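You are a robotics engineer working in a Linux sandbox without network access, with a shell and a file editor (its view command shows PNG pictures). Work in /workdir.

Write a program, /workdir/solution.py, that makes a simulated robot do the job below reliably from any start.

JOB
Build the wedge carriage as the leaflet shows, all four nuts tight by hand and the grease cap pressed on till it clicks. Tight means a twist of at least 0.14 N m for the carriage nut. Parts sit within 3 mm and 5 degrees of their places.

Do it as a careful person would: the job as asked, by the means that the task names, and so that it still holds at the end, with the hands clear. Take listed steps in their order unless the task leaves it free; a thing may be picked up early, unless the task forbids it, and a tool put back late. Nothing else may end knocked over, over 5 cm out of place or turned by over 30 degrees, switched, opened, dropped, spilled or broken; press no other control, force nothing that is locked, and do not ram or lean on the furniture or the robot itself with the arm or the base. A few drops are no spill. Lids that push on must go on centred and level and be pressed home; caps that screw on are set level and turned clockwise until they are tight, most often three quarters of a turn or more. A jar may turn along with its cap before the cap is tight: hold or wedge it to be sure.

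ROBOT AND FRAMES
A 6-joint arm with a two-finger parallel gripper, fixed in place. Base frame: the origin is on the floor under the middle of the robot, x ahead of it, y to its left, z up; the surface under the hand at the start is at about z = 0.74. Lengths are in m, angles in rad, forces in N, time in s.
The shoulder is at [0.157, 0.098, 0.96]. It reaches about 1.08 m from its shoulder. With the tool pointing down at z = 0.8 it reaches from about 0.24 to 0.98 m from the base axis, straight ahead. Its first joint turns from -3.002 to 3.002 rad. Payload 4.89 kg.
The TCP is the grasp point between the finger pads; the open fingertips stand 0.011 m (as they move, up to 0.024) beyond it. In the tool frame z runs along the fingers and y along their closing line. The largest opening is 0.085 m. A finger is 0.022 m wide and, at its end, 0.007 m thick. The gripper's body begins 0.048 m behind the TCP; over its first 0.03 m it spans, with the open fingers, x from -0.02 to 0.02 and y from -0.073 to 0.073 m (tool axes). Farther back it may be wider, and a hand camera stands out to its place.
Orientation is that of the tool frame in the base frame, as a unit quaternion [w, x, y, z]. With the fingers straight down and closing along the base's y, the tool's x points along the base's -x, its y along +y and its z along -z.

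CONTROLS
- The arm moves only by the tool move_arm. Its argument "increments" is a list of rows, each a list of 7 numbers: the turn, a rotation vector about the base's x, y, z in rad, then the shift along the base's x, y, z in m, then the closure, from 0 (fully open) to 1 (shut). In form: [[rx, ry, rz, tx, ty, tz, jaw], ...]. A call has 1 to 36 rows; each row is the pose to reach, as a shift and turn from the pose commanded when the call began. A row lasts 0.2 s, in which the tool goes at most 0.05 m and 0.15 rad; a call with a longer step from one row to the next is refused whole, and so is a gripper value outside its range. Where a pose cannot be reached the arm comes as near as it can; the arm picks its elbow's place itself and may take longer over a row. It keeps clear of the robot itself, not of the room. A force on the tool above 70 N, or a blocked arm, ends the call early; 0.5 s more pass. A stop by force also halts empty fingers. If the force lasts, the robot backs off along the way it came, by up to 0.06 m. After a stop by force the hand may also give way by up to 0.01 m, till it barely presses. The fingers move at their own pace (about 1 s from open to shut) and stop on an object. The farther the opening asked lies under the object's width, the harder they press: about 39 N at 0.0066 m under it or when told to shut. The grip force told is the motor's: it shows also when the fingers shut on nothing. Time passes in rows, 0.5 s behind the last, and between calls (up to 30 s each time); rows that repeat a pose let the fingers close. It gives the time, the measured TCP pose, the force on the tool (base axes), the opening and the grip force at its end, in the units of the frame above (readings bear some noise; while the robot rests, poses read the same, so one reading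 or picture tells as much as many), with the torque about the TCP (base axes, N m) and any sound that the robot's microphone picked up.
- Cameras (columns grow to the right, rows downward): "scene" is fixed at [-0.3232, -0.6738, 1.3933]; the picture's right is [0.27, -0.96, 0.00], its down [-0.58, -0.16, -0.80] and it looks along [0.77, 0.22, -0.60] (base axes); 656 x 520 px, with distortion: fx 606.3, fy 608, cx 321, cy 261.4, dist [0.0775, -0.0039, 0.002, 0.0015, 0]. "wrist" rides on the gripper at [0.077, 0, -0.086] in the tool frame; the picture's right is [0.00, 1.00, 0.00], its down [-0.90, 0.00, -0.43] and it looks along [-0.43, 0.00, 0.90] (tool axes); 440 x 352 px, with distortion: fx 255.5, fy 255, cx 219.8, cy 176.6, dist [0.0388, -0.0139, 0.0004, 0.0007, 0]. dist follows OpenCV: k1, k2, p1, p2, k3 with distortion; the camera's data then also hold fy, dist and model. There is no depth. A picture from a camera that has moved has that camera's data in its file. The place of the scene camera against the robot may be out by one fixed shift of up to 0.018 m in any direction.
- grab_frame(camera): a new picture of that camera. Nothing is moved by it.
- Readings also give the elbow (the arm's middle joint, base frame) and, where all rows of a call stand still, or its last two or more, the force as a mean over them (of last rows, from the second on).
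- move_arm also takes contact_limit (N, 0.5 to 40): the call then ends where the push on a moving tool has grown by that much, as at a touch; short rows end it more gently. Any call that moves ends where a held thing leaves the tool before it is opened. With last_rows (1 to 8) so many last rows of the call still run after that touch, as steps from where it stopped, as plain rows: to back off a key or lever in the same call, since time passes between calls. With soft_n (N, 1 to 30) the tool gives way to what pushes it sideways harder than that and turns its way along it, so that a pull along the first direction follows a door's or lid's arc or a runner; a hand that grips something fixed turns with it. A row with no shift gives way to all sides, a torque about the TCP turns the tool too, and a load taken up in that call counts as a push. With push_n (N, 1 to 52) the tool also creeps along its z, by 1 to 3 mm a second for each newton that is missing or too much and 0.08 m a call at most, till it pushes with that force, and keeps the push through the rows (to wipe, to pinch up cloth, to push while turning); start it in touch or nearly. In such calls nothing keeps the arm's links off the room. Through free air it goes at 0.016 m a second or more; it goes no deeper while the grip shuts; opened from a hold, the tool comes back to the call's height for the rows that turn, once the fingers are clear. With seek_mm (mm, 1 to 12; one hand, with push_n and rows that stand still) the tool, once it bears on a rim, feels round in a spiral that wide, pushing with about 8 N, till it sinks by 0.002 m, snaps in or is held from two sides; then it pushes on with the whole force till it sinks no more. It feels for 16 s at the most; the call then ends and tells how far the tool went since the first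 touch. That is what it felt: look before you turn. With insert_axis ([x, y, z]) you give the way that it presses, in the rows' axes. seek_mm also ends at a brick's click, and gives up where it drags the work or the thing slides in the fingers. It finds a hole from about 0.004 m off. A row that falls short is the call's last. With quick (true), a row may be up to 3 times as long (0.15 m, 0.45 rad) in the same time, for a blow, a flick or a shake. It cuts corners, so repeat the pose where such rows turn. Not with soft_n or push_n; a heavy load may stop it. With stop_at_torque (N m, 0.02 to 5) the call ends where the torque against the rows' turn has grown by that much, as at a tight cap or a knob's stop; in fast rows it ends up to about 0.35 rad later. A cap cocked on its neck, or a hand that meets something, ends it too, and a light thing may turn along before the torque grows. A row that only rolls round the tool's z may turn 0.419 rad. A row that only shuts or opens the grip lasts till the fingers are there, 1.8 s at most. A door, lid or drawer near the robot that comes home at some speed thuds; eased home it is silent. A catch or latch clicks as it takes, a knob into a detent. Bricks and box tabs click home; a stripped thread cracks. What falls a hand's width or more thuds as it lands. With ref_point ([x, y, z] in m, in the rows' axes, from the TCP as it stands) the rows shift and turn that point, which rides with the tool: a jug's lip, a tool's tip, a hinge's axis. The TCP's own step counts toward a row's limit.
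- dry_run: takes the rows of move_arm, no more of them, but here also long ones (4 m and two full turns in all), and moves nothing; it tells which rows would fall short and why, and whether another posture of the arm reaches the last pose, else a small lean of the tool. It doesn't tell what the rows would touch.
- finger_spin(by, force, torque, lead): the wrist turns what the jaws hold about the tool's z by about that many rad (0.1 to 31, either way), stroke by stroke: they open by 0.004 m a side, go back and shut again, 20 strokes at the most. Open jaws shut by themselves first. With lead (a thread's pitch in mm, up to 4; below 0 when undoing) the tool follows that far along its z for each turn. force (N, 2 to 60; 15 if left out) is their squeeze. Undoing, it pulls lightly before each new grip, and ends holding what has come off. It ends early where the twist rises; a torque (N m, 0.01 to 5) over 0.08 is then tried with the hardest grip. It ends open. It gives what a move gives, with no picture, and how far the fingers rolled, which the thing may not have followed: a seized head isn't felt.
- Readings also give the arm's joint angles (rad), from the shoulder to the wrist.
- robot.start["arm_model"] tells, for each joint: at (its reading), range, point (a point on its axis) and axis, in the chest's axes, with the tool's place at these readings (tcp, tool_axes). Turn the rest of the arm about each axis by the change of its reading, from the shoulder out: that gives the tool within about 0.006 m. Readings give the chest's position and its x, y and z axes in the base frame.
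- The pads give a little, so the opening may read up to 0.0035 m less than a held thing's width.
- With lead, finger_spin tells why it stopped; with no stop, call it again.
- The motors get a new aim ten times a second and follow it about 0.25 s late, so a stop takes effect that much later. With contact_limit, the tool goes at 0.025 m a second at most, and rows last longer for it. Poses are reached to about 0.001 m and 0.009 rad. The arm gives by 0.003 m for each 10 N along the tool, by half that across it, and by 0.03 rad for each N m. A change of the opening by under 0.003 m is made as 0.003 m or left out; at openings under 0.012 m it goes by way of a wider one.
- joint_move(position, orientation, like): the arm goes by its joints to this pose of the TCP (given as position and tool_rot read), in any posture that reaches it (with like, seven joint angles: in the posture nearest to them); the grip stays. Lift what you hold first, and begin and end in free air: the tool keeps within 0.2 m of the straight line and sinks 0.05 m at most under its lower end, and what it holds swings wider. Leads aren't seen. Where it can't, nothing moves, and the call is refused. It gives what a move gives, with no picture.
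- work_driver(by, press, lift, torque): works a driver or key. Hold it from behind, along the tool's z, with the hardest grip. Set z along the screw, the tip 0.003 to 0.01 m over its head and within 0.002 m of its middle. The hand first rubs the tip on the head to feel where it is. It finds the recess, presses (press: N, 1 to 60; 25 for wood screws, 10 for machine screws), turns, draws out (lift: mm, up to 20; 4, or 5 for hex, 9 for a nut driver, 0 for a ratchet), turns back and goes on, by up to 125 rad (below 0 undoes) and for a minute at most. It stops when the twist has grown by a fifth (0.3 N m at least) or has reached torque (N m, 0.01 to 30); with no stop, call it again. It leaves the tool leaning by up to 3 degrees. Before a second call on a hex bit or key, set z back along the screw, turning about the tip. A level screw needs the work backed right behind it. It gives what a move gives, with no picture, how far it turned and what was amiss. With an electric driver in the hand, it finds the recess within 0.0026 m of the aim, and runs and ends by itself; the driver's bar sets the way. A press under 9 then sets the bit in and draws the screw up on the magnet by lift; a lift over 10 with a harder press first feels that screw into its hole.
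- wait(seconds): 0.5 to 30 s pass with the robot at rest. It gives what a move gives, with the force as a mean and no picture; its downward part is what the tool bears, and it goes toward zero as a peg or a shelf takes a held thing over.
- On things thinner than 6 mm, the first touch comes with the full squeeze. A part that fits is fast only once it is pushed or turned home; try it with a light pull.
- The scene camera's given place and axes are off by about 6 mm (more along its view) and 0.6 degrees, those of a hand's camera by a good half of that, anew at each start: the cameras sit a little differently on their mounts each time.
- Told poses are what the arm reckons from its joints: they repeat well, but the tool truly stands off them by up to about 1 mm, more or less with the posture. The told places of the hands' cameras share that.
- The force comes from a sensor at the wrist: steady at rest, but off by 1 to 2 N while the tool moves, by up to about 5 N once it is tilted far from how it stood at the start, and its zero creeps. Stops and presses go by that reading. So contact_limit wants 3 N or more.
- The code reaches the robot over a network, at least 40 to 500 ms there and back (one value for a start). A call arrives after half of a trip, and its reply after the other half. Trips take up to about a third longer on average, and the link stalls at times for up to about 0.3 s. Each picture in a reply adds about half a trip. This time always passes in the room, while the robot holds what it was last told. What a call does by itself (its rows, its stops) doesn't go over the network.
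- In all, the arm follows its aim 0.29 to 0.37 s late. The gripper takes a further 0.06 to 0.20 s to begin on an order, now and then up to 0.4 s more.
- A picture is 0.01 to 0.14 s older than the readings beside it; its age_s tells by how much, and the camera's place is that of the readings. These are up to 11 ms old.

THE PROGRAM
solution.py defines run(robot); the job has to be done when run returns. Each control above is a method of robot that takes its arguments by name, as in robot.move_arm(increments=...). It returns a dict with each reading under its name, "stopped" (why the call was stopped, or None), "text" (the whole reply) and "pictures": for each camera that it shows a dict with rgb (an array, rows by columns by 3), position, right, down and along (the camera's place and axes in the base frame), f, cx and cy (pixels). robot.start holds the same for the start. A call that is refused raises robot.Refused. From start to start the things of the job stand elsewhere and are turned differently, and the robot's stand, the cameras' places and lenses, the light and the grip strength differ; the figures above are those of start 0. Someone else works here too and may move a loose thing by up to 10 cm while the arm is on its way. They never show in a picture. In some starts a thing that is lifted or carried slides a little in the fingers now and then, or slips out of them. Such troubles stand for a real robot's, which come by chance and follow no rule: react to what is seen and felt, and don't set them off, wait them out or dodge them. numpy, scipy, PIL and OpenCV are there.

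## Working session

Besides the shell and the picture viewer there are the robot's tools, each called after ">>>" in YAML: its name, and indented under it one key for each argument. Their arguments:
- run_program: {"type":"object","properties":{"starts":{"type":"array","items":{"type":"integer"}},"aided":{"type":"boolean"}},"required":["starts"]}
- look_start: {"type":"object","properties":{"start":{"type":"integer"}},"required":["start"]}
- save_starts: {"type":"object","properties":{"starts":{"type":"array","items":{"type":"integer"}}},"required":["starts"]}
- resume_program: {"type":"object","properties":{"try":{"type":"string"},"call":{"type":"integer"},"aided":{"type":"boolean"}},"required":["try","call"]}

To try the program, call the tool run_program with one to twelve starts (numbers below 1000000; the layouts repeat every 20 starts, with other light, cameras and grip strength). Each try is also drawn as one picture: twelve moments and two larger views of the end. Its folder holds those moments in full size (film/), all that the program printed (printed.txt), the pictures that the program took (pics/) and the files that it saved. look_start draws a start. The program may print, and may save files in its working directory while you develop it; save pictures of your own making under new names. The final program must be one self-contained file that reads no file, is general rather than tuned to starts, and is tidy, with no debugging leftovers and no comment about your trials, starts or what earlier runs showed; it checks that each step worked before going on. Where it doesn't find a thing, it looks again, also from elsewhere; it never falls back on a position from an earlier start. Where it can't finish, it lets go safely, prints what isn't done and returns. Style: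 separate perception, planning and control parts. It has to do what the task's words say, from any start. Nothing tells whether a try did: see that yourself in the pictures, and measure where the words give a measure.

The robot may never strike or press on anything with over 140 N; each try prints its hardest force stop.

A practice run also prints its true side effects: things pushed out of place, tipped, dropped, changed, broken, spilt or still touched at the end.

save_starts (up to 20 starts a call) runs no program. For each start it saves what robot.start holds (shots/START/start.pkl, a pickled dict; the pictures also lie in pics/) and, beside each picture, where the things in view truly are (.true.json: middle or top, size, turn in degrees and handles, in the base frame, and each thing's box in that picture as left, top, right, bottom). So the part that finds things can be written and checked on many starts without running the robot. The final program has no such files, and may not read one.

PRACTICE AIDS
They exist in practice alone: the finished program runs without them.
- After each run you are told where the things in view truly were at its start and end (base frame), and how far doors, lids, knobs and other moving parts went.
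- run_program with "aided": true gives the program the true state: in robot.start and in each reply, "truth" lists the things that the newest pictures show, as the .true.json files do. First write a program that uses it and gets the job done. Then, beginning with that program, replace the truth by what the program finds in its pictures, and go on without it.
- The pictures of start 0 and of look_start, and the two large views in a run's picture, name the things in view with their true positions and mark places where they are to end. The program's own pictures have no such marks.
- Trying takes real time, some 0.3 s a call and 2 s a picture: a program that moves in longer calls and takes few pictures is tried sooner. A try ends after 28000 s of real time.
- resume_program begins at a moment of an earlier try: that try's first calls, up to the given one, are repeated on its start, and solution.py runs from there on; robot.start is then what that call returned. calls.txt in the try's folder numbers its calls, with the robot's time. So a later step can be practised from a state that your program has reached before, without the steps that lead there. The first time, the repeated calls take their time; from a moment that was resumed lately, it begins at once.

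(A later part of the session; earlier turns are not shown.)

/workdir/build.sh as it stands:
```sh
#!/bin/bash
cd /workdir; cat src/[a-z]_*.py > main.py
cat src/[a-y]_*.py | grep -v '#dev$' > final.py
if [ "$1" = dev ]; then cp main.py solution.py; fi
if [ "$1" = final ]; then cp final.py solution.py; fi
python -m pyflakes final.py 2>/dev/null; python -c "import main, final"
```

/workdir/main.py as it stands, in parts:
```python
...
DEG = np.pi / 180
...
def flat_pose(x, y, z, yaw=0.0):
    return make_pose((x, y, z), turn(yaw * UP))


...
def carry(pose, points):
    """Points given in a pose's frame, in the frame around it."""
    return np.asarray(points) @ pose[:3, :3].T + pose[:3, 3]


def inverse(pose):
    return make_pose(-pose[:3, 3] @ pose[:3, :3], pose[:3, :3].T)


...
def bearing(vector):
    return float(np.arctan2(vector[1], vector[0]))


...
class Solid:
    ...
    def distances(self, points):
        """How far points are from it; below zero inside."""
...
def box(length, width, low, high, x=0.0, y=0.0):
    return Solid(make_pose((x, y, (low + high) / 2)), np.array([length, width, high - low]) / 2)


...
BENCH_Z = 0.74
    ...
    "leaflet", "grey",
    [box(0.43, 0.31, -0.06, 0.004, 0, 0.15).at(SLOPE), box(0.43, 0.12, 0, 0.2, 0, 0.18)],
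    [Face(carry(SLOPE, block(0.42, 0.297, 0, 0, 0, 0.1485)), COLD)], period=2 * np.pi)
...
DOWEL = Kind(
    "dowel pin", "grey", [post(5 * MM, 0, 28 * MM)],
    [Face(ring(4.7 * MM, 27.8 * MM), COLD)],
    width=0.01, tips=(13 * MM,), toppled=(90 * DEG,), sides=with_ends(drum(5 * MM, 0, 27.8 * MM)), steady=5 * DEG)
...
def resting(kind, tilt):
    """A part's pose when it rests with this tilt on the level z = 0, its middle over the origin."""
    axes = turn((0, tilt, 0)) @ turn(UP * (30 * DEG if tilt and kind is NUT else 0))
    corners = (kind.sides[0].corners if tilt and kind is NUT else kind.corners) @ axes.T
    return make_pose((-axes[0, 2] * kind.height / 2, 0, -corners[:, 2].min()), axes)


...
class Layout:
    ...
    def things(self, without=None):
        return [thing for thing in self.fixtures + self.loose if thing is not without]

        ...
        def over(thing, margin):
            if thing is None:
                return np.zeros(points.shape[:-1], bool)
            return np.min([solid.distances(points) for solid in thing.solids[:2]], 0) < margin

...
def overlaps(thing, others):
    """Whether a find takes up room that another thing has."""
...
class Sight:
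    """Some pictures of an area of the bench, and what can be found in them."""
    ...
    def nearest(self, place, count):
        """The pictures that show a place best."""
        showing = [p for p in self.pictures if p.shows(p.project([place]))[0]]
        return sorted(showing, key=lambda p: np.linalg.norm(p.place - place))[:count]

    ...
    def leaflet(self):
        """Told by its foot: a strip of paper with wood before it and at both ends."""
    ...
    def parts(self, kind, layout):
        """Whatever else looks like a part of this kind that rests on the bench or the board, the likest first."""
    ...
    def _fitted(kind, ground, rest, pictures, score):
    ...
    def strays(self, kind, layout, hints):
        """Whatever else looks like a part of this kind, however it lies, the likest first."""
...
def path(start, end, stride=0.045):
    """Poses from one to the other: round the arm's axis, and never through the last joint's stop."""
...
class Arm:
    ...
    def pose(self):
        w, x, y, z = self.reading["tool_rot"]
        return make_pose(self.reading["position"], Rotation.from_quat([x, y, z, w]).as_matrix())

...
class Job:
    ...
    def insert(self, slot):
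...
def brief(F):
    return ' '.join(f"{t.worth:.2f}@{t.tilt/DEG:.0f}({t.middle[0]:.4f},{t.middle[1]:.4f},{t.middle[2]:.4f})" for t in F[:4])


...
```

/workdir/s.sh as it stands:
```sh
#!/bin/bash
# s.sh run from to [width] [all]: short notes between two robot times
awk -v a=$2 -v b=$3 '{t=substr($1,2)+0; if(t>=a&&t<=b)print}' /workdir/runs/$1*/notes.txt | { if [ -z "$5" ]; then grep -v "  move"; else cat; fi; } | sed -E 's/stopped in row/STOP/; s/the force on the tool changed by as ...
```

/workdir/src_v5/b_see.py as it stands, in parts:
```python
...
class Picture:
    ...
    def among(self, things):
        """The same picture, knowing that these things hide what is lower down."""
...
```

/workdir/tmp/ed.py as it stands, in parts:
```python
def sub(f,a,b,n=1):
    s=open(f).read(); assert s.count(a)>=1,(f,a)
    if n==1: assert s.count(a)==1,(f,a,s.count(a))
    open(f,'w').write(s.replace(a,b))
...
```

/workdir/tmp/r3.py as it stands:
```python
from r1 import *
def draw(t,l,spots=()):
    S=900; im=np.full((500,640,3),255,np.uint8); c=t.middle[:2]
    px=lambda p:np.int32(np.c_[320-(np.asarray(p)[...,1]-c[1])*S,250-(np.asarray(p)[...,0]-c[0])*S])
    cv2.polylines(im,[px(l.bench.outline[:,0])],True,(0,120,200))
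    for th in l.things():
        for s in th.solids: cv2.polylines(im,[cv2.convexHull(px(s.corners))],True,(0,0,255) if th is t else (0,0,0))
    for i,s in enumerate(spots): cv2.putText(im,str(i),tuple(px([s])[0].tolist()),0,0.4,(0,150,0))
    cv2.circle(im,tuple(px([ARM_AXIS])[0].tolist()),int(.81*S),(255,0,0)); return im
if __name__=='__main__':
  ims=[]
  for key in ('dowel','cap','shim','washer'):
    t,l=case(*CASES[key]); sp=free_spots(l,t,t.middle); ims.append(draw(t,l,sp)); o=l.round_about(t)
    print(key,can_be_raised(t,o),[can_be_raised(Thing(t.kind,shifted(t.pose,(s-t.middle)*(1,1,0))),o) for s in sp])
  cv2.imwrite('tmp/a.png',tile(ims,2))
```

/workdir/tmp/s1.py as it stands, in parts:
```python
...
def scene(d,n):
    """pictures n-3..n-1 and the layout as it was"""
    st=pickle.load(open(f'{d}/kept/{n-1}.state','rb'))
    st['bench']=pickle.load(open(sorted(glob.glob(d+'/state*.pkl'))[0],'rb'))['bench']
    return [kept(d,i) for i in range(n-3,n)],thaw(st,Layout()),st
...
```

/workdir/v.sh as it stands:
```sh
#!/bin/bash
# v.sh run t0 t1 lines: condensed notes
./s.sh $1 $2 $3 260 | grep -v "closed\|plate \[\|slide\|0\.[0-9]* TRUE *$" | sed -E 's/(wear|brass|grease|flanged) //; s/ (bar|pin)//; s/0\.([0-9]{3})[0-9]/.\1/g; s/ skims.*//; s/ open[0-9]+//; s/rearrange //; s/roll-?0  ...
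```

View /workdir/tmp/a.png

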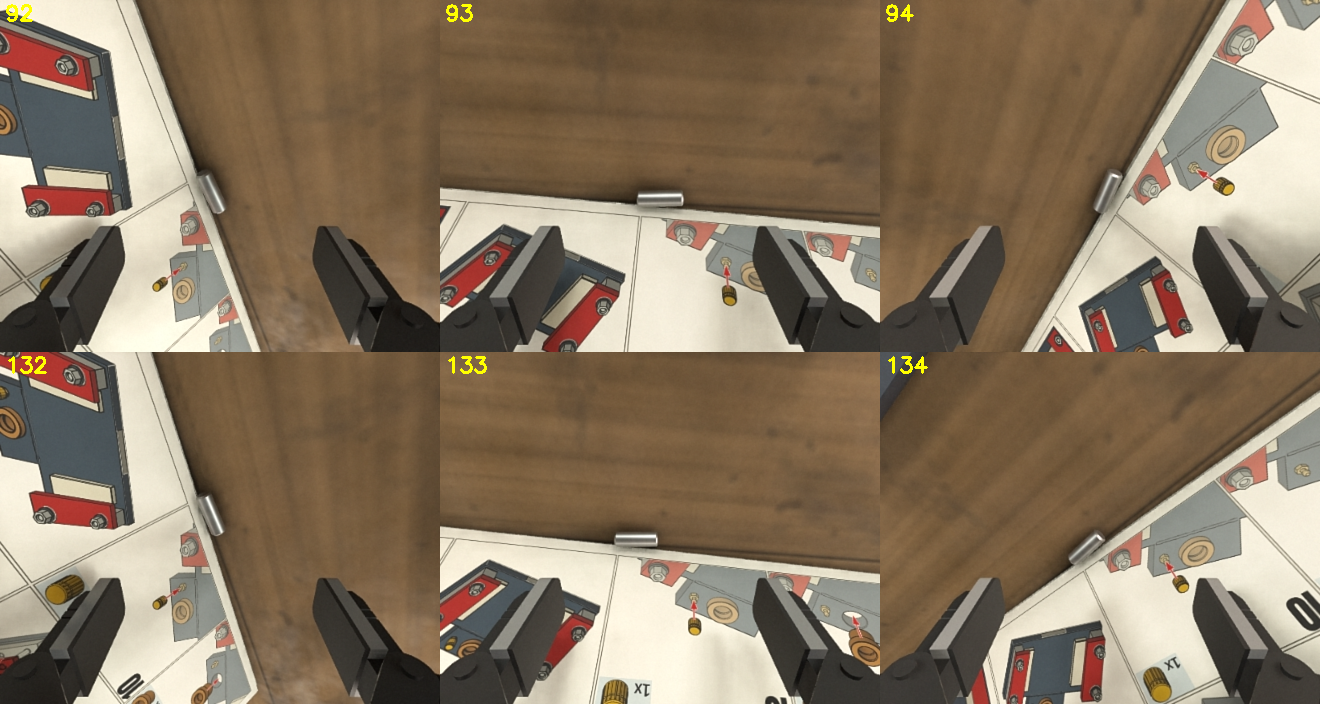

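```bash
cd /workdir; cat src/c_find.py
```

```text
# ---- finding things -------------------------------------------------------------------

class Layout:
    """What is known of the bench."""

    def __init__(self):
        self.plate = self.board = self.leaflet = None
        self.loose = []
        self.filled = []
        self.bench = None       # a top view that tells where the bench is
        self.shunned = []       # the tool's poses that have been used for the slot in work

    @property
    def fitted(self):
        return [Thing(slot.kind, self.plate.pose @ slot.pose) for slot in self.filled]

    @property
    def fixtures(self):
        return [thing for thing in (self.plate, self.board, self.leaflet) if thing] + self.fitted

    def things(self, without=None):
        return [thing for thing in self.fixtures + self.loose if thing is not without]

    def solids(self, without=None):
        return [box(4, 4, BENCH_Z - 0.2, BENCH_Z)] + [solid for thing in self.things(without) for solid in thing.solids]

    def round_about(self, thing):
        """What is in the way when a thing is handled."""
        return Obstacles(self.solids(thing), self.shunned)

    def known(self, kind):
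        """The loose parts of a kind, the likest and handiest first."""
        return sorted((thing for thing in self.loose if thing.kind is kind),
                      key=lambda thing: -thing.worth - 0.3 * thing.upright)

    def empty(self, *kinds):
        """The slots that are still to be filled, in their order; only those for some kinds, if any are named."""
        return [slot for slot in SLOTS if slot not in self.filled and (slot.kind in kinds or not kinds)]

    def in_holes(self, points):
        """Whether points are down in one of the plate's empty holes and pockets."""
        points = carry(inverse(self.plate.pose), points)
        hollows = [slot.kind.body[-1].at(slot.pose) for slot in self.empty(PAD, DOWEL, BUSH)]
        near = np.min([np.ones(len(points))] + [hollow.distances(points) for hollow in hollows], 0) < 2 * MM
        return near & (points[:, 2] < PLATE_TOP - MM)

    def is_peg(self, find):
        """Whether a small find is really one of the board's pegs."""
        pegs = carry(self.board.pose, [(*peg, 0) for peg in PEGS]) if self.board else []
        return find.kind.width < 0.02 and any(apart(find.middle, peg) < 12 * MM for peg in pegs)

    def bears(self, places, level):
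        """Whether a part can rest on this level at these places."""
        points = np.concatenate([places[..., :2], np.full_like(places[..., :1], BENCH_Z + 5 * MM)], -1)

        def over(thing, margin):
            if thing is None:
                return np.zeros(points.shape[:-1], bool)
            return np.min([solid.distances(points) for solid in thing.solids[:2]], 0) < margin

        if level == RACK_TOP:
            return over(self.board, 0) | (self.board is None)
        if level == BOARD_TOP:
            return over(self.board, 0.002)
        return ~(over(self.board, -0.004) | over(self.plate, -0.004) | over(self.leaflet, 0.003))


def on_bench(pose, z=BENCH_Z):
    """The same place and turn, level at the bench's height."""
    return flat_pose(*pose[:2, 3], z, bearing(pose[:, 0]))


def overlaps(thing, others):
    """Whether a find takes up room that another thing has."""
    points, weights = probes(thing.kind)
    inner = thing.middle + points[weights > 0] @ thing.pose[:3, :3].T
    inside = [solid.distances(inner) < -MM for other in others for solid in other.solids]
    return np.any(inside, 0).mean() > 0.1 or any(
        solid.distances(a.middle) < 1.5 * MM * (a.kind is b.kind)
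        for other in others for a, b in ((thing, other), (other, thing)) for solid in b.solids)


def alike(thing, other):
    """Whether two finds of a kind lie at the same place in the same way."""
    kind = thing.kind
    _, across, axis = (thing.pose * other.pose)[:3, :3].sum(0)
    if kind.is_bar:
        parallel = min(across if kind is KEEPER else abs(across), abs(axis)) > np.cos(2.5 * DEG)
    else:
        parallel = (abs(axis) if kind.reversible or kind is CAP else axis) > np.cos(12 * DEG)
    return parallel and np.linalg.norm(thing.middle - other.middle) < 2 * MM


def likest(things):
    return max(filter(None, things), key=lambda thing: thing.worth, default=None)


def distinct(found, others):
    """The finds that aren't in the place of a better one or of another thing, the likest first."""
    kept = []
    for thing in sorted(found, key=lambda thing: -thing.worth):
        if not overlaps(thing, others + kept):
            kept.append(thing)
    return kept


class Sight:
    """Some pictures of an area of the bench, and what can be found in them."""

    def __init__(self, pictures, centre, half, cell):
        self.pictures, self.centre, self.half, self.cell = pictures, centre, half, cell
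        self._views = {}

    def view(self, height, coarse=1):
        cell = self.cell * coarse
        key = round(height / (4 * cell)), coarse
        if key not in self._views:
            self._views[key] = TopView(self.pictures, self.centre, self.half, BENCH_Z + key[0] * 4 * cell, cell)
        return self._views[key]

    def nearest(self, place, count):
        """The pictures that show a place best."""
        showing = [p for p in self.pictures if p.shows(p.project([place]))[0]]
        return sorted(showing, key=lambda p: np.linalg.norm(p.place - place))[:count]

    def plate(self):
        view, hulls = self.view(PLATE_TOP, 3), [face.corners for face in PLATE.faces[:2]]
        scores = functools.partial(view.contrast, hulls, "blue")
        for _, place, yaw in view.peaks(scores, np.arange(0, 360, 6) * DEG, 0.3, 0.1, 4):
            for picture in self.nearest(place, 3):
                fit = fit_shape(PLATE.faces, flat_pose(*place[:2], BENCH_Z, yaw), [picture],
                                (0.02, 0.02, 0.005, 0.01, 0.01, 0.1), (14, 9, 5, 3, 2))
                if fit.match > 0.6 and fit.seen > 0.5:
                    return Thing(PLATE, on_bench(fit.pose))
        return None

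    def leaflet(self):
        """Told by its foot: a strip of paper with wood before it and at both ends."""
        view, yaws = self.view(0, 3), np.arange(0, 360, 4) * DEG
        strips = ([block(0.41, 0.012, 0, 0, 0, 0.01)], [block(0.41, 0.01, 0, 0, 0, -0.009)],
                  [block(0.02, 0.02, 0, 0, x, 0.0) for x in (-0.235, 0.235)])

        def scores(yaw):
            paper, before, ends = [view.footprint(strip, yaw) == 0 for strip in strips]
            return view.mean("white", paper) * view.mean("wood", before) * view.mean("wood", ends)

        found = []
        for score, place, yaw in view.peaks(scores, yaws, 0.1, 0.03, 5):
            fit = fit_shape(LEAFLET.faces, flat_pose(*place[:2], BENCH_Z, yaw), self.nearest(place, 6),
                            (0.02, 0.02, 0, 0, 0, 0.1), (16, 10, 6, 3, 2))
            found.append(Thing(LEAFLET, fit.pose, (score + fit.match) / 2))
        return likest(found)

    def board(self, shims):
        """Told by a shim on its rack."""
        poses = [shim.pose @ inverse(flat_pose(*rack, RACK_TOP, yaw))
                 for shim in shims for rack in RACKS for yaw in (-np.pi / 2, np.pi / 2)]
        fits = [fit_shape(BOARD.faces, pose, self.nearest(pose[:3, 3], 6), (0.003, 0.003, 0.001, 0, 0, 0.02),
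                          (3, 2, 1.5)) for pose in poses]
        best = max(fits, key=lambda fit: fit.match, default=None)
        return Thing(BOARD, on_bench(best.pose)) if best and best.match > 0.6 else None

    def parts(self, kind, layout):
        """Whatever else looks like a part of this kind that rests on the bench or the board, the likest first."""
        others = [thing for thing in layout.things() if (thing.kind, kind) != (BOARD, WASHER)]
        found = []
        for tilt in (0.0, *kind.toppled):
            rest = resting(kind, tilt)
            hulls = [carry(rest, solid.corners) for solid in kind.body]
            lying = abs(rest[2, 2]) < 0.9
            yaws = np.arange(0, 180, 6 if kind.is_bar else 15) * DEG if kind.is_bar or lying else [0.0]
            height = np.vstack(hulls)[:, 2].max() * (0.7 if lying else 1)
            for level in [0.0, BOARD_TOP] + [RACK_TOP] * (kind in (SHIM, WASHER)):
                view = self.view(level + height, 2 if kind.is_bar else 1)
                allowed = cv2.resize(np.float32(layout.bears(view.places(3), level)), (view.size, view.size))
                peaks = view.peaks(lambda yaw: view.contrast(hulls, kind.colour, yaw) * allowed,
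                                   yaws, 0.15, kind.width, 16)
                for score, place, yaw in peaks:
                    ground = flat_pose(*place[:2], BENCH_Z + level, yaw)
                    if not overlaps(Thing(kind, ground @ rest), others) and len(self.nearest(place, 2)) == 2:
                        found.append(self._fitted(kind, ground, rest, self.nearest(place, 4), score))
        return distinct(found, others)

    @staticmethod
    def _fitted(kind, ground, rest, pictures, score):
        lying = abs(rest[2, 2]) < 0.9
        spread = (0.003, 0.003, 0.0007, 0, 0, 0.2 if kind.period or lying else 0)
        reaches = (6, 3, 1.5, 1.5) if kind.width > 0.025 or lying else (3, 2, 1.5)
        doubtful = {NUT: range(0, 180, 30), BUSH: range(0, 360, 45)} if lying else {NUT: (0, 30), KEEPER: (0, 180)}
        starts = [ground @ flat_pose(0, 0, 0, extra * DEG) @ rest for extra in doubtful.get(kind, (0,))]
        fit = max((fit_shape(Thing(kind, rest).faces, start, pictures, spread, reaches) for start in starts),
                  key=lambda fit: fit.worth)
        off_level = (fit.pose - starts[0])[2, 3]
        worth = (0.8 * fit.worth + 0.2 * score) * np.interp(abs(off_level), (2 * MM, 5 * MM), (1, 0.6))
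        return Thing(kind, shifted(fit.pose, -off_level * UP), worth)

    def strays(self, kind, layout, hints):
        """Whatever else looks like a part of this kind, however it lies, the likest first."""
        cloud = Cloud(kind, self.pictures, layout, self.centre, self.half, max(2.5 * self.cell, 1.5 * MM))
        ground = Obstacles(layout.solids())

        def rated(thing):
            """Beside its edges, it counts whether a part is strange there, and whether it rests on something."""
            thing = settled(thing, ground, self.nearest(thing.middle, 4))
            filled = cloud.scores(thing.middle[None], thing.pose[:3, :3])[0]
            hovering = 0.0 if layout.in_holes(thing.skin).any() else ground.least(thing.skin)
            share = np.interp(filled, (0, 0.25), (0.5, 0.95))
            share *= np.interp(hovering / MM, (-6, -2, 2, 6), (0.6, 1, 1, 0.5))
            if any(alike(thing, hint) for hint in hints):
                share = max(share, np.interp(filled, (0, 0.1), (0.65, 0.95)))
            elif overlaps(thing, layout.things()[2:]):
                share = 0.0
            return Thing(kind, thing.pose, thing.worth * share)

        found = []
        for guesses in [cloud.guesses(seed) for seed in cloud.seeds(10)] + [[hint] for hint in hints]:
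            if guesses[0].worth < 0.08 or len(self.nearest(guesses[0].middle, 2)) < 2:
                continue
            guesses += [guess.at(make_pose(-ground.drop(guess.skin) * UP)) for guess in guesses]
            if kind is KEEPER:
                guesses += [Thing(kind, guess.pose @ flat_pose(0, 0, 0, np.pi)) for guess in guesses]
            pictures = self.nearest(guesses[0].middle, 4)
            if kind is BUSH:
                guesses += [by_its_bore(guess, pictures) for guess in guesses]
            rough = [freely_fitted(guess, pictures, (10, 6, 3) if kind.is_bar else (5, 3)) for guess in guesses]
            found += [rated(freely_fitted(guess, pictures, (5, 3, 3, 1.5, 1.5)))
                      for guess in sorted(rough, key=lambda thing: -thing.worth)[:4]]
        dice = np.random.default_rng(0)
        for best in distinct(found, [])[:2]:
            for _ in range(40):
                if 0.25 < best.worth < 0.78:
                    tried = freely_fitted(shaken(best, dice), self.nearest(best.middle, 4), (8, 5, 3, 1.5, 1.5))
                    best = likest([best, rated(tried)])
            found.append(best)
        return distinct(found, [])

    def openness(self, cap):
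        """How much the pictures that show a cap's underside tell of a dark hole there."""
        total = 0.0
        for picture in self.pictures:
            sight = unit(cap.pose[:3, 3] - picture.place)
            across = unit(np.cross(sight, cap.pose[:3, 2]))
            lines = np.linspace(-1, 1, 5)[:, None, None] * np.cross(sight, across)
            pixels = picture.project(cap.pose[:3, 3] + (lines + np.outer((-5, -1, 1, 5), across)) * MM)
            if sight @ cap.pose[:3, 2] > 0.15 and picture.shows(pixels).all():
                light = sample(picture.tone, pixels)[..., 2]
                total += min((light[:, [0, 3]].min(1) - light[:, 1:3].max(1)).max(), 0.4) - 0.1
        return total

    def find(self, kind, layout, hints):
        """Parts that rest as usual; unless one of them is beyond doubt, also those that lie anyhow."""
        self.pictures = [picture.among(layout.things()) for picture in self.pictures]
        found = self.parts(kind, layout)
        for stray in [] if found and found[0].worth > 0.8 else self.strays(kind, layout, hints):
            twins = [thing for thing in found if alike(thing, stray)]
            if twins:
                twins[0].worth = max(twins[0].worth, stray.worth)
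            else:
                found.append(stray)
        if kind is CAP:
            found = [max(cap, cap.flipped(), key=self.openness) for cap in found]
        return distinct([thing for thing in found if not layout.is_peg(thing)], [])

    def take_stock(self, layout):
        """Enters in the layout what lies on the bench."""
        layout.bench = self.view(0, 3)
        layout.leaflet = likest([self.leaflet(), layout.leaflet])
        layout.loose = []
        for kind in (SHIM, KEEPER, PAD, SPACER, WASHER, BUSH, NUT, CAP, DOWEL):
            wanted = len(layout.empty(kind))
            if wanted:
                found = self.parts(kind, layout)
                note("  ", kind.name, " ".join(f"{'' if t.upright else 'L'}{t.worth:.2f}({t.middle[0]:.3f},{t.middle[1]:.3f},{t.middle[2]:.3f})" for t in found[:wanted + 2]))  #dev
                if kind is SHIM:
                    layout.board = self.board(found[:2]) or layout.board
                layout.loose += [thing for thing in found[:wanted] if thing.worth > 0.45]


def plain(faces):
    """The same faces for any background."""
    return [Face(face.corners, ANY, face.mark) for face in faces]


def shaken(thing, dice):
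    """A part's pose changed at random, mostly in the ways that pictures leave in doubt."""
    shifts, turns = ((8, 3, 3), (0.4, 0.08, 0.05)) if thing.kind.is_bar else ((2, 2, 2), (0.4, 0.4, 0.4))
    change = dice.normal(0, [np.array(shifts) * MM, turns]) * dice.uniform(0.3, 1.5) @ thing.pose[:3, :3].T
    return Thing(thing.kind, nudged(thing.pose, change.ravel(), thing.kind.height / 2 * UP))


def crosswise(nut):
    """The other pose that a nut on edge may have: the flat on its top is square."""
    return nudged(nut.pose, np.r_[0, 0, 0, 90 * DEG * UP], NUT.height / 2 * UP)


def by_its_bore(guess, pictures):
    """A dark bore is found from farther off than a shiny outline."""
    bores, tilt = [face for face in BUSH.sides if face.cue == DARK], 0.3 * (abs(guess.pose[2, 2]) < 0.99)
    fit = fit_shape(bores, guess.pose, pictures, (0.006, 0.006, 0.006, tilt, tilt, tilt), (14, 7, 3))
    return Thing(guess.kind, fit.pose)


def freely_fitted(guess, pictures, reaches):
    """The part that fits the pictures near a guess; a round one that is nearly upright is taken as upright."""
    kind = guess.kind
    tilt = 0.2 if kind.is_bar or not guess.upright else 0.0
    faces = guess.faces if kind in (KEEPER, BUSH) else plain(guess.faces)
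    fit = fit_shape(faces, guess.pose, pictures, (0.004, 0.004, 0.006, tilt, tilt, 0.2), reaches)
    thing = Thing(kind, fit.pose, fit.worth)
    thing = thing.flipped() if fit.pose[2, 2] < 0 and kind is not BUSH else thing
    if not kind.is_bar and thing.tilt < 8 * DEG:
        thing.pose = flat_pose(*thing.middle - kind.height / 2 * UP, bearing(thing.pose[:, 0]))
    return thing


def settled(thing, ground, pictures):
    """A part that lies nearly flat, laid flat on what is under it."""
    flat = Thing(thing.kind, flat_pose(*thing.middle - thing.kind.height / 2 * UP, bearing(thing.pose[:, 0])))
    drop = ground.drop(flat.skin) if thing.tilt < 5 * DEG and abs(thing.pose[2, 0]) < 1.2 * DEG else np.inf
    if abs(drop) > 3 * MM:
        return thing
    start = shifted(flat.pose, -drop * UP)
    fit = fit_shape(plain(flat.faces), start, pictures, (0.002, 0.002, 0, 0, 0, 0.05), (3, 1.5))
    return Thing(thing.kind, fit.pose, thing.worth)


def held_fit(held, picture, reaches=(4, 2, 1.5, 1.5)):
    """Where a picture shows the part between the fingers. Only a bar shows how it is tilted."""
    picture, kind = picture.from_tool(), held.kind
    spread = (0.004, 0.0004, 0.004, 0.004, 0.06, 0.004)
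    if not kind.is_bar:
        picture.free = np.ones_like(picture.free)
        spread = (0.003, 0.0004, 0.0005, 0, 0, 0.1 * (kind is NUT))
    return fit_shape(plain(kind.faces), held.pose, [picture], spread, reaches)


def slid_fit(held, picture):
    """The same for a part that may have slid far."""
    near = held_fit(held, picture)
    if near.match > 0.75:
        return near
    if held.kind.is_bar:
        far = [held_fit(held, picture, (20, 12, 6, 3, 1.5, 1.5))]
    else:
        far = [held_fit(held.at(make_pose((by * MM, 0, 0))), picture) for by in (-6, -3, 3, 6)]
    best = max(far, key=lambda fit: fit.match)
    return best if best.match > max(near.match + 0.1, 0.6) else near


def image_shift(held, pose, picture):
    """By how many pixels a held part's corners move, on average, if it takes this pose."""
    corners, picture = held.kind.faces[0].corners, picture.from_tool()
    steps = picture.project(carry(pose, corners)) - picture.project(carry(held.pose, corners))
    return np.linalg.norm(steps, axis=1).mean() if held.kind.is_bar else np.linalg.norm(steps.mean(0))
```

```bash
cd /workdir; cat > tmp/r5.py <<'E'
from r3 import *
d='runs/031_start444'
for n in (95,135,244,262,265):
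    P,l,st=scene(d,n)
    at=np.array([.655,-.529,.745])
    if n==95: print('leaflet',l.leaflet.pose[:3,3],bearing(l.leaflet.pose[:,0])/DEG,l.leaflet.worth, 'local',carry(inverse(l.leaflet.pose),at), [s.distances(at) for s in l.leaflet.solids])
    s=Sight([p.among(l.things()) for p in P],at,0.055,0.0007)
    print(n,'parts',brief(s.parts(DOWEL,l)[:3]),'| strays',brief(s.strays(DOWEL,l,[])[:3]))
    yaw=bearing(l.leaflet.pose[:,0]); rest=resting(DOWEL,90*DEG)
    t=Sight._fitted(DOWEL,flat_pose(*at[:2],BENCH_Z,yaw),rest,s.nearest(at,4),0.5); print('   direct',brief([t]),overlaps(t,l.things()))
    t=Sight._fitted(DOWEL,flat_pose(*at[:2],BENCH_Z,yaw),rest,P,0.5); print('   direct raw',brief([t]))
E
python tmp/r5.py; grep -i leaflet runs/031_start444/notes.txt | head -3; sed -n 1,175p src/b_see.py
```

```text
leaflet [ 0.6517 -0.5398  0.74  ] -137.77596876955263 0.804799021901311 local [-0.0097 -0.0058  0.005 ] [np.float64(0.0010092706243658156), np.float64(0.12578420748684246)]
95 parts 0.31@90(0.6611,-0.5200,0.7450) 0.24@0(0.6690,-0.5040,0.7540) 0.23@0(0.6419,-0.5264,0.7540) | strays 0.53@86(0.6544,-0.5283,0.7461)
   direct 0.55@90(0.6551,-0.5286,0.7450) False
   direct raw 0.55@90(0.6551,-0.5286,0.7450)
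135 parts 0.33@0(0.6716,-0.5072,0.7540) 0.28@0(0.6643,-0.5136,0.7540) 0.25@0(0.6821,-0.4984,0.7540) | strays 0.53@44(0.6539,-0.5216,0.7547) 0.30@44(0.6463,-0.5223,0.7507)
   direct 0.63@90(0.6557,-0.5293,0.7450) True
   direct raw 0.63@90(0.6557,-0.5293,0.7450)
244 parts 0.19@0(0.6692,-0.5057,0.7540) 0.19@0(0.6444,-0.5246,0.7540) 0.17@0(0.6091,-0.5622,0.7540) | strays 0.49@90(0.6503,-0.5250,0.7464) 0.33@42(0.6554,-0.5205,0.7561) 0.00@85(0.6563,-0.5300,0.7470)
   direct 0.48@90(0.6551,-0.5293,0.7450) False
   direct raw 0.48@90(0.6551,-0.5293,0.7450)
262 parts 0.32@0(0.6479,-0.5178,0.7540) 0.28@0(0.6666,-0.5110,0.7540) 0.28@0(0.6186,-0.5554,0.7540) | strays 0.50@14(0.6549,-0.5212,0.7550) 0.37@80(0.6548,-0.5279,0.7456) 0.21@0(0.6570,-0.5130,0.7498)
   direct 0.64@90(0.6567,-0.5299,0.7450) True
   direct raw 0.64@90(0.6567,-0.5299,0.7450)
265 parts 0.19@0(0.6733,-0.5001,0.7540) 0.19@0(0.7026,-0.4772,0.7540) 0.19@0(0.6694,-0.5087,0.7540) | strays 0.62@70(0.6551,-0.5275,0.7476) 0.37@86(0.6512,-0.5250,0.7427) 0.27@68(0.6530,-0.5225,0.7570)
   direct 0.51@90(0.6554,-0.5290,0.7450) False
   direct raw 0.51@90(0.6554,-0.5290,0.7450)


# ======================================================================================
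# Perception
# ======================================================================================

def finger_reach(opening):
    """How far the fingertips stand beyond the TCP at this opening."""
    link = 57 * MM
    return 24.3 * MM - link + np.sqrt(link ** 2 - (opening / 2 - 5.3 * MM) ** 2)


def finger_hulls(opening):
    """Convex pieces, in the tool's frame, that hold the fingers and their links."""
    tip, half = finger_reach(opening), opening / 2
    pieces = [[(12, half - 0.6 * MM, tip + MM), (12, half + 9 * MM, tip + MM),
               (14, half + 17 * MM, tip - 16 * MM), (14, half + 20 * MM, tip - 40 * MM),
               (12, half - 0.6 * MM, tip - 40 * MM)],
              [(20, half - 2 * MM, tip - 42 * MM), (20, half + 26 * MM, tip - 30 * MM),
               (20, 78 * MM, -45 * MM), (20, 78 * MM, -70 * MM), (20, min(half, 22 * MM) - 2 * MM, -70 * MM)]]
    hulls = [np.array([(sign * x * MM, side * y, z) for x, y, z in piece for sign in (-1, 1)])
             for piece in pieces for side in (-1, 1)]
    return hulls + [block(0.04, 0.06, -0.05, -0.06)]


class Picture:
    """A picture of the wrist camera, with the camera's pose and the pixels' tones."""

    def __init__(self, shot, tool, mount, opening):
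        self.rgb = shot["rgb"].astype(np.float32)
        self.focal = np.array([shot["f"], shot.get("fy", shot["f"])])
        self.middle = np.array([shot["cx"], shot["cy"]])
        self.dist = np.array(shot.get("dist", np.zeros(5)), float)
        self.tool = tool
        self.pose = tool @ mount
        self.free = np.zeros(self.rgb.shape[:2], np.uint8)
        self.free[3:-3, 3:-3] = 1
        self.free = self.without([carry(tool, hull) for hull in finger_hulls(opening)]).free
        self.tone = self._tones(opening)
        self.relief = np.full(self.free.shape, -1, np.float32)      # the height of the known thing at each pixel

    @property
    def place(self):
        return self.pose[:3, 3]

    def _tones(self, opening):
        """Tones against the wood's, which is told from the floor's by the fingers' grey."""
        logs = np.log(cv2.GaussianBlur(self.rgb, (0, 0), 0.7) + 4)
        tone = np.dstack([logs[..., 0] - logs[..., 2], logs[..., 0] - logs[..., 1], logs.mean(2)])
        pads = [(0.011, side * (opening / 2 + 3 * MM), finger_reach(opening) - back)
                for side in (-1, 1) for back in np.linspace(0.008, 0.032, 12)]
        grey = np.median(sample(tone, self.project(carry(self.tool, pads))), axis=0)
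        seen = tone[::3, ::3][self.free[::3, ::3] > 0]
        over = seen - grey
        woody = seen[(abs(over[:, 0] - 0.5) < 0.19) & (abs(over[:, 1] - 0.2) < 0.11) & (over[:, 2] > -0.7)]
        if len(woody) < 0.03 * len(seen):
            return tone - (grey + (0.47, 0.18, 0.27)).astype(np.float32)
        return tone - np.median(woody, axis=0)

    def project(self, points, pose=None):
        """Pixels of points; those far outside the view land outside the picture."""
        pose = self.pose if pose is None else pose
        local = (np.asarray(points) - pose[:3, 3]) @ pose[:3, :3]
        depth = np.maximum(local[..., 2], np.hypot(local[..., 0], local[..., 1]) / 1.6 + 1e-9)
        x, y = local[..., 0] / depth, local[..., 1] / depth
        k1, k2, p1, p2, k3 = self.dist
        r2 = x * x + y * y
        gain = 1 + r2 * (k1 + r2 * (k2 + r2 * k3))
        return np.stack([x * gain + 2 * p1 * x * y + p2 * (r2 + 2 * x * x),
                         y * gain + p1 * (r2 + 2 * y * y) + 2 * p2 * x * y], -1) * self.focal + self.middle

    def shows(self, pixels):
        return sample(self.free, pixels, cv2.INTER_NEAREST) > 0

    def covered(self, hulls, margin=2):
        """The pixels that these convex pieces cover."""
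        mask = np.zeros_like(self.free)
        for hull in hulls:
            outline = cv2.convexHull(np.round(self.project(hull)).astype(np.int32))
            cv2.fillConvexPoly(mask, outline, 1)
            cv2.polylines(mask, [outline], True, 1, max(2 * margin, 1))
        return mask > 0

    def without(self, hulls):
        """The same picture with what lies behind these convex pieces left out."""
        other = copy.copy(self)
        other.free = self.free * ~self.covered(hulls)
        return other

    def among(self, things):
        """The same picture, knowing that these things hide what is lower down."""
        other = copy.copy(self)
        other.relief = self.relief.copy()
        layers = [low + share * (high - low) for thing in things if thing.kind is not LEAFLET for solid in thing.solids
                  for low, high in [np.split(solid.corners, 2)] for share in np.linspace(0, 1, 6)]
        for layer in sorted(layers, key=lambda layer: layer[:, 2].min()):
            outline = cv2.convexHull(np.round(self.project(layer)).astype(np.int32))
            cv2.fillConvexPoly(other.relief, outline, layer[:, 2].min())
        return other

    def from_tool(self):
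        """The same picture with the tool's frame as the world: for what the hand holds."""
        other = copy.copy(self)
        other.pose, other.tool = inverse(self.tool) @ self.pose, np.eye(4)
        return other


def sample(image, pixels, how=cv2.INTER_LINEAR):
    """The image's values at pixels given as an array of shape (n, 2) or (n, m, 2)."""
    grid = np.asarray(pixels, np.float32)
    values = cv2.remap(image, grid if grid.ndim == 3 else grid[None], None, how)
    return values if grid.ndim == 3 else values[0]


# ---- fitting a part's edges -----------------------------------------------------------

def outline_points(faces, pose, picture, spacing=2.5):
    """Points along the edges that show: (in the part's frame, pixels, outward normals, face)."""
    outlines = []
    for face in faces:
        pixels = picture.project(carry(pose, face.corners)).astype(np.float32)
        order = cv2.convexHull(pixels, returnPoints=False).ravel()
        outlines.append((face.corners[order], pixels[order]))
    eye = carry(inverse(pose), picture.place)
    found = [(np.zeros((0, 3)), np.zeros((0, 2)), np.zeros((0, 2)), np.zeros(0, int))]
    for index, (face, (corners, pixels)) in enumerate(zip(faces, outlines)):
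        if face.mark and (eye - corners[0]) @ face.mark < 0:
            continue
        steps = np.roll(pixels, -1, 0) - pixels
        lengths = np.linalg.norm(steps, axis=1) + 1e-6
        ends = np.cumsum(lengths)
        count = int(np.clip(ends[-1] / spacing, 12, 260))
        along = (np.arange(count) + 0.5) * ends[-1] / count
        side = np.searchsorted(ends, along)
        share = 1 - (ends[side] - along) / lengths[side]
        points = corners[side] + share[:, None] * (np.roll(corners, -1, 0) - corners)[side]
        at = picture.project(carry(pose, points))
        normals = steps[side][:, ::-1] * (1, -1) / lengths[side, None]
        keep = np.ones(count, bool)
        for other, (_, cover) in zip(faces, outlines):
            if other is not face and not other.mark and not face.mark:
                keep &= [cv2.pointPolygonTest(cover, tuple(p), True) < -1 for p in at.tolist()]
        found.append((points[keep], at[keep], normals[keep], np.full(keep.sum(), index)))
    return [np.concatenate(column) for column in zip(*found)]


@dataclass
class Edges:
    """Where a picture has edges near a part's outline."""
    points: np.ndarray
    pixels: np.ndarray
    normals: np.ndarray
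    face: np.ndarray
    tried: np.ndarray       # the face of each point that was in view
    total: int

    def errors(self, picture, pose, camera=None):
        return ((picture.project(carry(pose, self.points), camera) - self.pixels) * self.normals).sum(1)


def find_edges(faces, pose, picture, reach):
    """For each outline point, the clearest edge of the right kind within reach pixels of it."""
    points, pixels, normals, face = outline_points(faces, pose, picture)
    total = len(points)
    inside = []
    if total:
        hidden = sample(picture.relief, pixels, cv2.INTER_NEAREST) > carry(pose, points)[:, 2] + 4 * MM
        inside = picture.shows(pixels - normals) & picture.shows(pixels + normals) & ~hidden
    points, pixels, normals, face = points[inside], pixels[inside], normals[inside], face[inside]
    if not len(points):
        return Edges(points, pixels, normals, face, face, total)
    offsets = np.arange(-reach - 1.5, reach + 1.51, 0.25)
    line = pixels[:, None] + offsets[None, :, None] * normals[:, None]
    sideways = normals[:, None, ::-1] * (1, -1)
    colour = sum(sample(picture.rgb, line + k * sideways, cv2.INTER_CUBIC) for k in (-1, 0, 1)) / 3
```

```bash
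cd /workdir; cat tmp/ed.py; python - <<'E'
import sys; sys.path.insert(0,'tmp')
from ed import *
sub(A,"box(0.43, 0.31, -0.06, 0.004, 0, 0.15)","box(0.43, 0.31, -0.06, 0.0015, 0, 0.15)")
sub(C,"over(self.leaflet, 0.003)","over(self.leaflet, 0.001)")
E
./build.sh; python tmp/r5.py; ./v.sh 031_start447 1270 1420 14 190;  ./v.sh 031_start447 2200 2620 60 190
```

```text
def sub(f,a,b,n=1):
    s=open(f).read(); assert s.count(a)>=1,(f,a)
    if n==1: assert s.count(a)==1,(f,a,s.count(a))
    open(f,'w').write(s.replace(a,b))
def cut(f,a,b,new):
    """replaces from a up to (not including) b"""
    s=open(f).read(); assert s.count(a)==1,(f,a,s.count(a)); i=s.index(a); j=s.index(b,i+1) if b else len(s)
    open(f,'w').write(s[:i]+new+s[j:])
A,B,C,D,E_,F,Z=['/workdir/src/'+n+'.py' for n in 'a_parts b_see c_find d_plan e_arm f_job z_dev'.split()]
leaflet [ 0.6517 -0.5398  0.74  ] -137.77596876955263 0.804799021901311 local [-0.0097 -0.0058  0.005 ] [np.float64(0.003509270624365804), np.float64(0.12578420748684246)]
95 parts 0.65@90(0.6547,-0.5281,0.7450) 0.24@0(0.6690,-0.5040,0.7540) 0.23@0(0.6419,-0.5264,0.7540) | strays 0.69@86(0.6525,-0.5269,0.7451) 0.37@0(0.6488,-0.5179,0.7540)
   direct 0.55@90(0.6551,-0.5286,0.7450) False
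   direct raw 0.55@90(0.6551,-0.5286,0.7450)
135 parts 0.64@90(0.6558,-0.5292,0.7450) 0.33@0(0.6716,-0.5072,0.7540) 0.28@0(0.6643,-0.5136,0.7540) | strays 0.57@83(0.6561,-0.5300,0.7458) 0.49@33(0.6476,-0.5217,0.7555)
   direct 0.63@90(0.6557,-0.5293,0.7450) False
   direct raw 0.63@90(0.6557,-0.5293,0.7450)
244 parts 0.63@90(0.6546,-0.5285,0.7450) 0.19@0(0.6692,-0.5057,0.7540) 0.19@0(0.6041,-0.5669,0.7540) | strays 0.60@83(0.6551,-0.5287,0.7460) 0.40@0(0.6484,-0.5190,0.7540) 0.29@0(0.6552,-0.5182,0.7497)
   direct 0.48@90(0.6551,-0.5293,0.7450) False
   direct raw 0.48@90(0.6551,-0.5293,0.7450)
262 parts 0.61@90(0.6559,-0.5288,0.7450) 0.32@0(0.6479,-0.5178,0.7540) 0.28@0(0.6666,-0.5110,0.7540) | strays 0.54@64(0.6523,-0.5289,0.7495) 0.45@0(0.6552,-0.5210,0.7540) 0.19@24(0.6511,-0.5109,0.7699)
   direct 0.64@90(0.6567,-0.5299,0.7450) False
   direct raw 0.64@90(0.6567,-0.5299,0.7450)
265 parts 0.61@90(0.6551,-0.5285,0.7450) 0.20@0(0.7026,-0.4772,0.7540) 0.19@0(0.6733,-0.5001,0.7540) | strays 0.56@31(0.6490,-0.5221,0.7545) 0.35@63(0.6563,-0.5293,0.7468)
   direct 0.51@90(0.6554,-0.5290,0.7450) False
   direct raw 0.51@90(0.6554,-0.5290,0.7450)
[1275s p171] touch True 0.2 [-0.4 0.7 0.2]
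[1275s p171] SLOT 7 spacer real 1272 cpu 183
[1289s p174] search spacer 0.08 0.95@0(.440,-.160,.749) TRUE (.440,-.161,.749)@0
[1301s p174] reached [-0.1 0. 0.3 0. 0. -3.9] [-0.3 0.9 -0.3]
[1304s p175] picked spacer w .025 at [-0.12 -0.11 22.6 ] 0.97 199 shift 0.8
[1312s p175] DROP spacer 2.00@54(.426,-.184,.841)
[1312s p175] SETBACK the spacer has slipped out of the fingers 
[1324s p178] search spacer 0.19 0.51@85(.517,-.037,.752) TRUE (.215,-.112,.009)@180
[1374s p184] search spacer 0.19 0.55@78(.397,-.171,.755) TRUE (.504,-.510,.766)@0
[1418s p190] search spacer 0.19 0.54@88(.344,-.208,.750) TRUE (.215,-.112,.009)@180 (.504,-.510,.766)@0
[2200s p317] pressed 0.6 [-2.5 15.4 53.4]
[2200s p317] SLOT 19 cap real 2379 cpu 560
[2213s p320] search cap 0.06 0.90@0(.090,-.728,.746) TRUE 
[2221s p320] reached [ 0.1 0.3 -0.3 -0.8 1.8 3.1] [ 0.2 0.6 -0.3]
[2224s p321] picked cap w .012 at [-0.22 0.19 21.5 ] 0.79 38 shift 0.9
[2232s p321] DROP cap 2.00@0(.301,-.525,.818)
[2232s p321] SETBACK the cap has slipped out of the fingers 
[2244s p324] search cap 0.19 0.88@180(.277,-.525,.746) TRUE 
[2254s p327] search cap 0.06 0.93@180(.277,-.526,.746) TRUE 
[2254s p327] cap regrasp w13 lean60 mid[-7. -0. 23.] -> lean15 tilt105 low-1.4 at[ 0.241 -0.409]
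[2268s p327] reached [-0.1 -0.4 0.2 3.9 -0.4 0.2] [3. 1.3 0. ]
[2282s p327] set down [ 0. -0.2 1.2 0.3 -1.9 0.4] [-0.6 1.1 2.6] 2.00@105(.239,-.422,.747)
[2297s p330] search cap 0.06 0.82@88(.235,-.419,.747) TRUE 
[2297s p330] cap regrasp w13 lean60 mid[-7. -0. 21.] -> lean10 tilt18 low-1.2 at[ 0.174 -0.412]
[2312s p330] reached [-0.1 -0.2 0.3 -1.3 0.4 -2.7] [ 5.2 2.8 -1.8]
[2325s p330] set down [ 0. 0.3 1.7 -0.4 -3.8 -6.3] [-0.5 0.4 0.6] 2.00@18(.171,-.422,.748)
[2341s p333] search cap 0.06 0.97@0(.173,-.417,.746) TRUE 
[2351s p333] reached [ 0.3 -0.2 -0.1 -2.8 -2.8 2.8] [ 0.4 0.7 -0.5]
[2353s p334] picked cap w .012 at [ 0.13 -0.33 21.7 ] 0.82 38 shift 0.8
[2362s p334] DROP cap 2.00@48(.293,-.444,.825)
[2362s p334] SETBACK the cap has slipped out of the fingers 
[2374s p337] search cap 0.19 0.79@88(.333,-.396,.749) 0.61@0(.447,-.537,.781) TRUE 
[2390s p340] search cap 0.06 0.82@90(.333,-.397,.746) TRUE 
[2390s p340] cap regrasp w13 lean0 mid[ 7. -0. 19.] -> lean0 tilt90 low-0.7 at[ 0.259 -0.392]
[2400s p340] reached [ 0.1 -0.3 0. 0. 0. -0.6] [ 0.1 0.4 -0.3]
[2415s p340] set down [ 0.3 0. 0.5 3.4 2.8 -5.2] [-0.1 1.2 1.9] 2.00@90(.252,-.395,.746)
[2429s p343] search cap 0.06 0.90@90(.252,-.392,.746) TRUE 
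[2429s p343] cap regrasp w13 lean0 mid[ 4. -0. 19.] -> lean0 tilt90 low-0.7 at[ 0.182 -0.412]
[2439s p343] reached [ 0.1 -0.1 -0.3 0.4 -2. -0.3] [ 0.1 1.1 -0.2]
[2451s p343] set down [ 0.2 -0.4 0.5 -2.6 1. 0.6] [-0.1 1.4 2.1] 2.00@90(.185,-.409,.746)
[2465s p346] search cap 0.06 0.95@90(.186,-.411,.746) TRUE 
[2465s p346] cap regrasp w13 lean60 mid[-7. -0. 23.] -> lean15 tilt15 low-1.4 at[ 0.24 -0.369]
[2475s p346] SETBACK the arm can't get there 
[2489s p349] search cap 0.06 0.96@90(.186,-.411,.746) TRUE 
[2489s p349] cap regrasp w13 lean0 mid[-4. -0. 19.] -> lean0 tilt90 low-0.7 at[ 0.237 -0.385]
[2498s p349] reached [-0. -0.1 0.3 0. 0. 1.9] [ 0. 0.7 -0.6]
[2514s p349] set down [-0.1 0.1 1. -2.7 0.8 0.4] [0.1 0.9 2.3] 2.00@90(.238,-.382,.746)
[2530s p352] search cap 0.06 0.91@90(.241,-.383,.746) TRUE 
[2530s p352] cap regrasp w13 lean60 mid[-7. -0. 21.] -> lean10 tilt20 low-1.4 at[ 0.188 -0.398]
[2544s p352] reached [ 0.1 0.2 0.1 -7.1 -1.3 1.5] [ 4.5 2.3 -2.4]
[2557s p352] set down [ 0.2 -0.3 1.2 -5. 0.9 3.5] [-0.7 1.5 3.8] 2.00@20(.185,-.409,.748)
[2573s p355] search cap 0.06 0.98@0(.186,-.405,.746) TRUE 
[2583s p355] reached [ 0. -0. 0.3 -2.8 0. 2.8] [-0.1 0.7 -0.4]
[2585s p356] picked cap w .012 at [ 0.19 -0.17 22.2 ] 0.74 38 shift 0.7
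[2595s p357] entering [0. 0.] False 4.9 inside 5.6 [-0.2 0.6 -0.4]
[2596s p357] down 2.2 [-0.4 0.8 0.3]
[2607s p357] touch True 2.2 [0.2 1.2 0.6]
[2611s p357] pressed 0.1 [-3.8 13.1 50.4]
```

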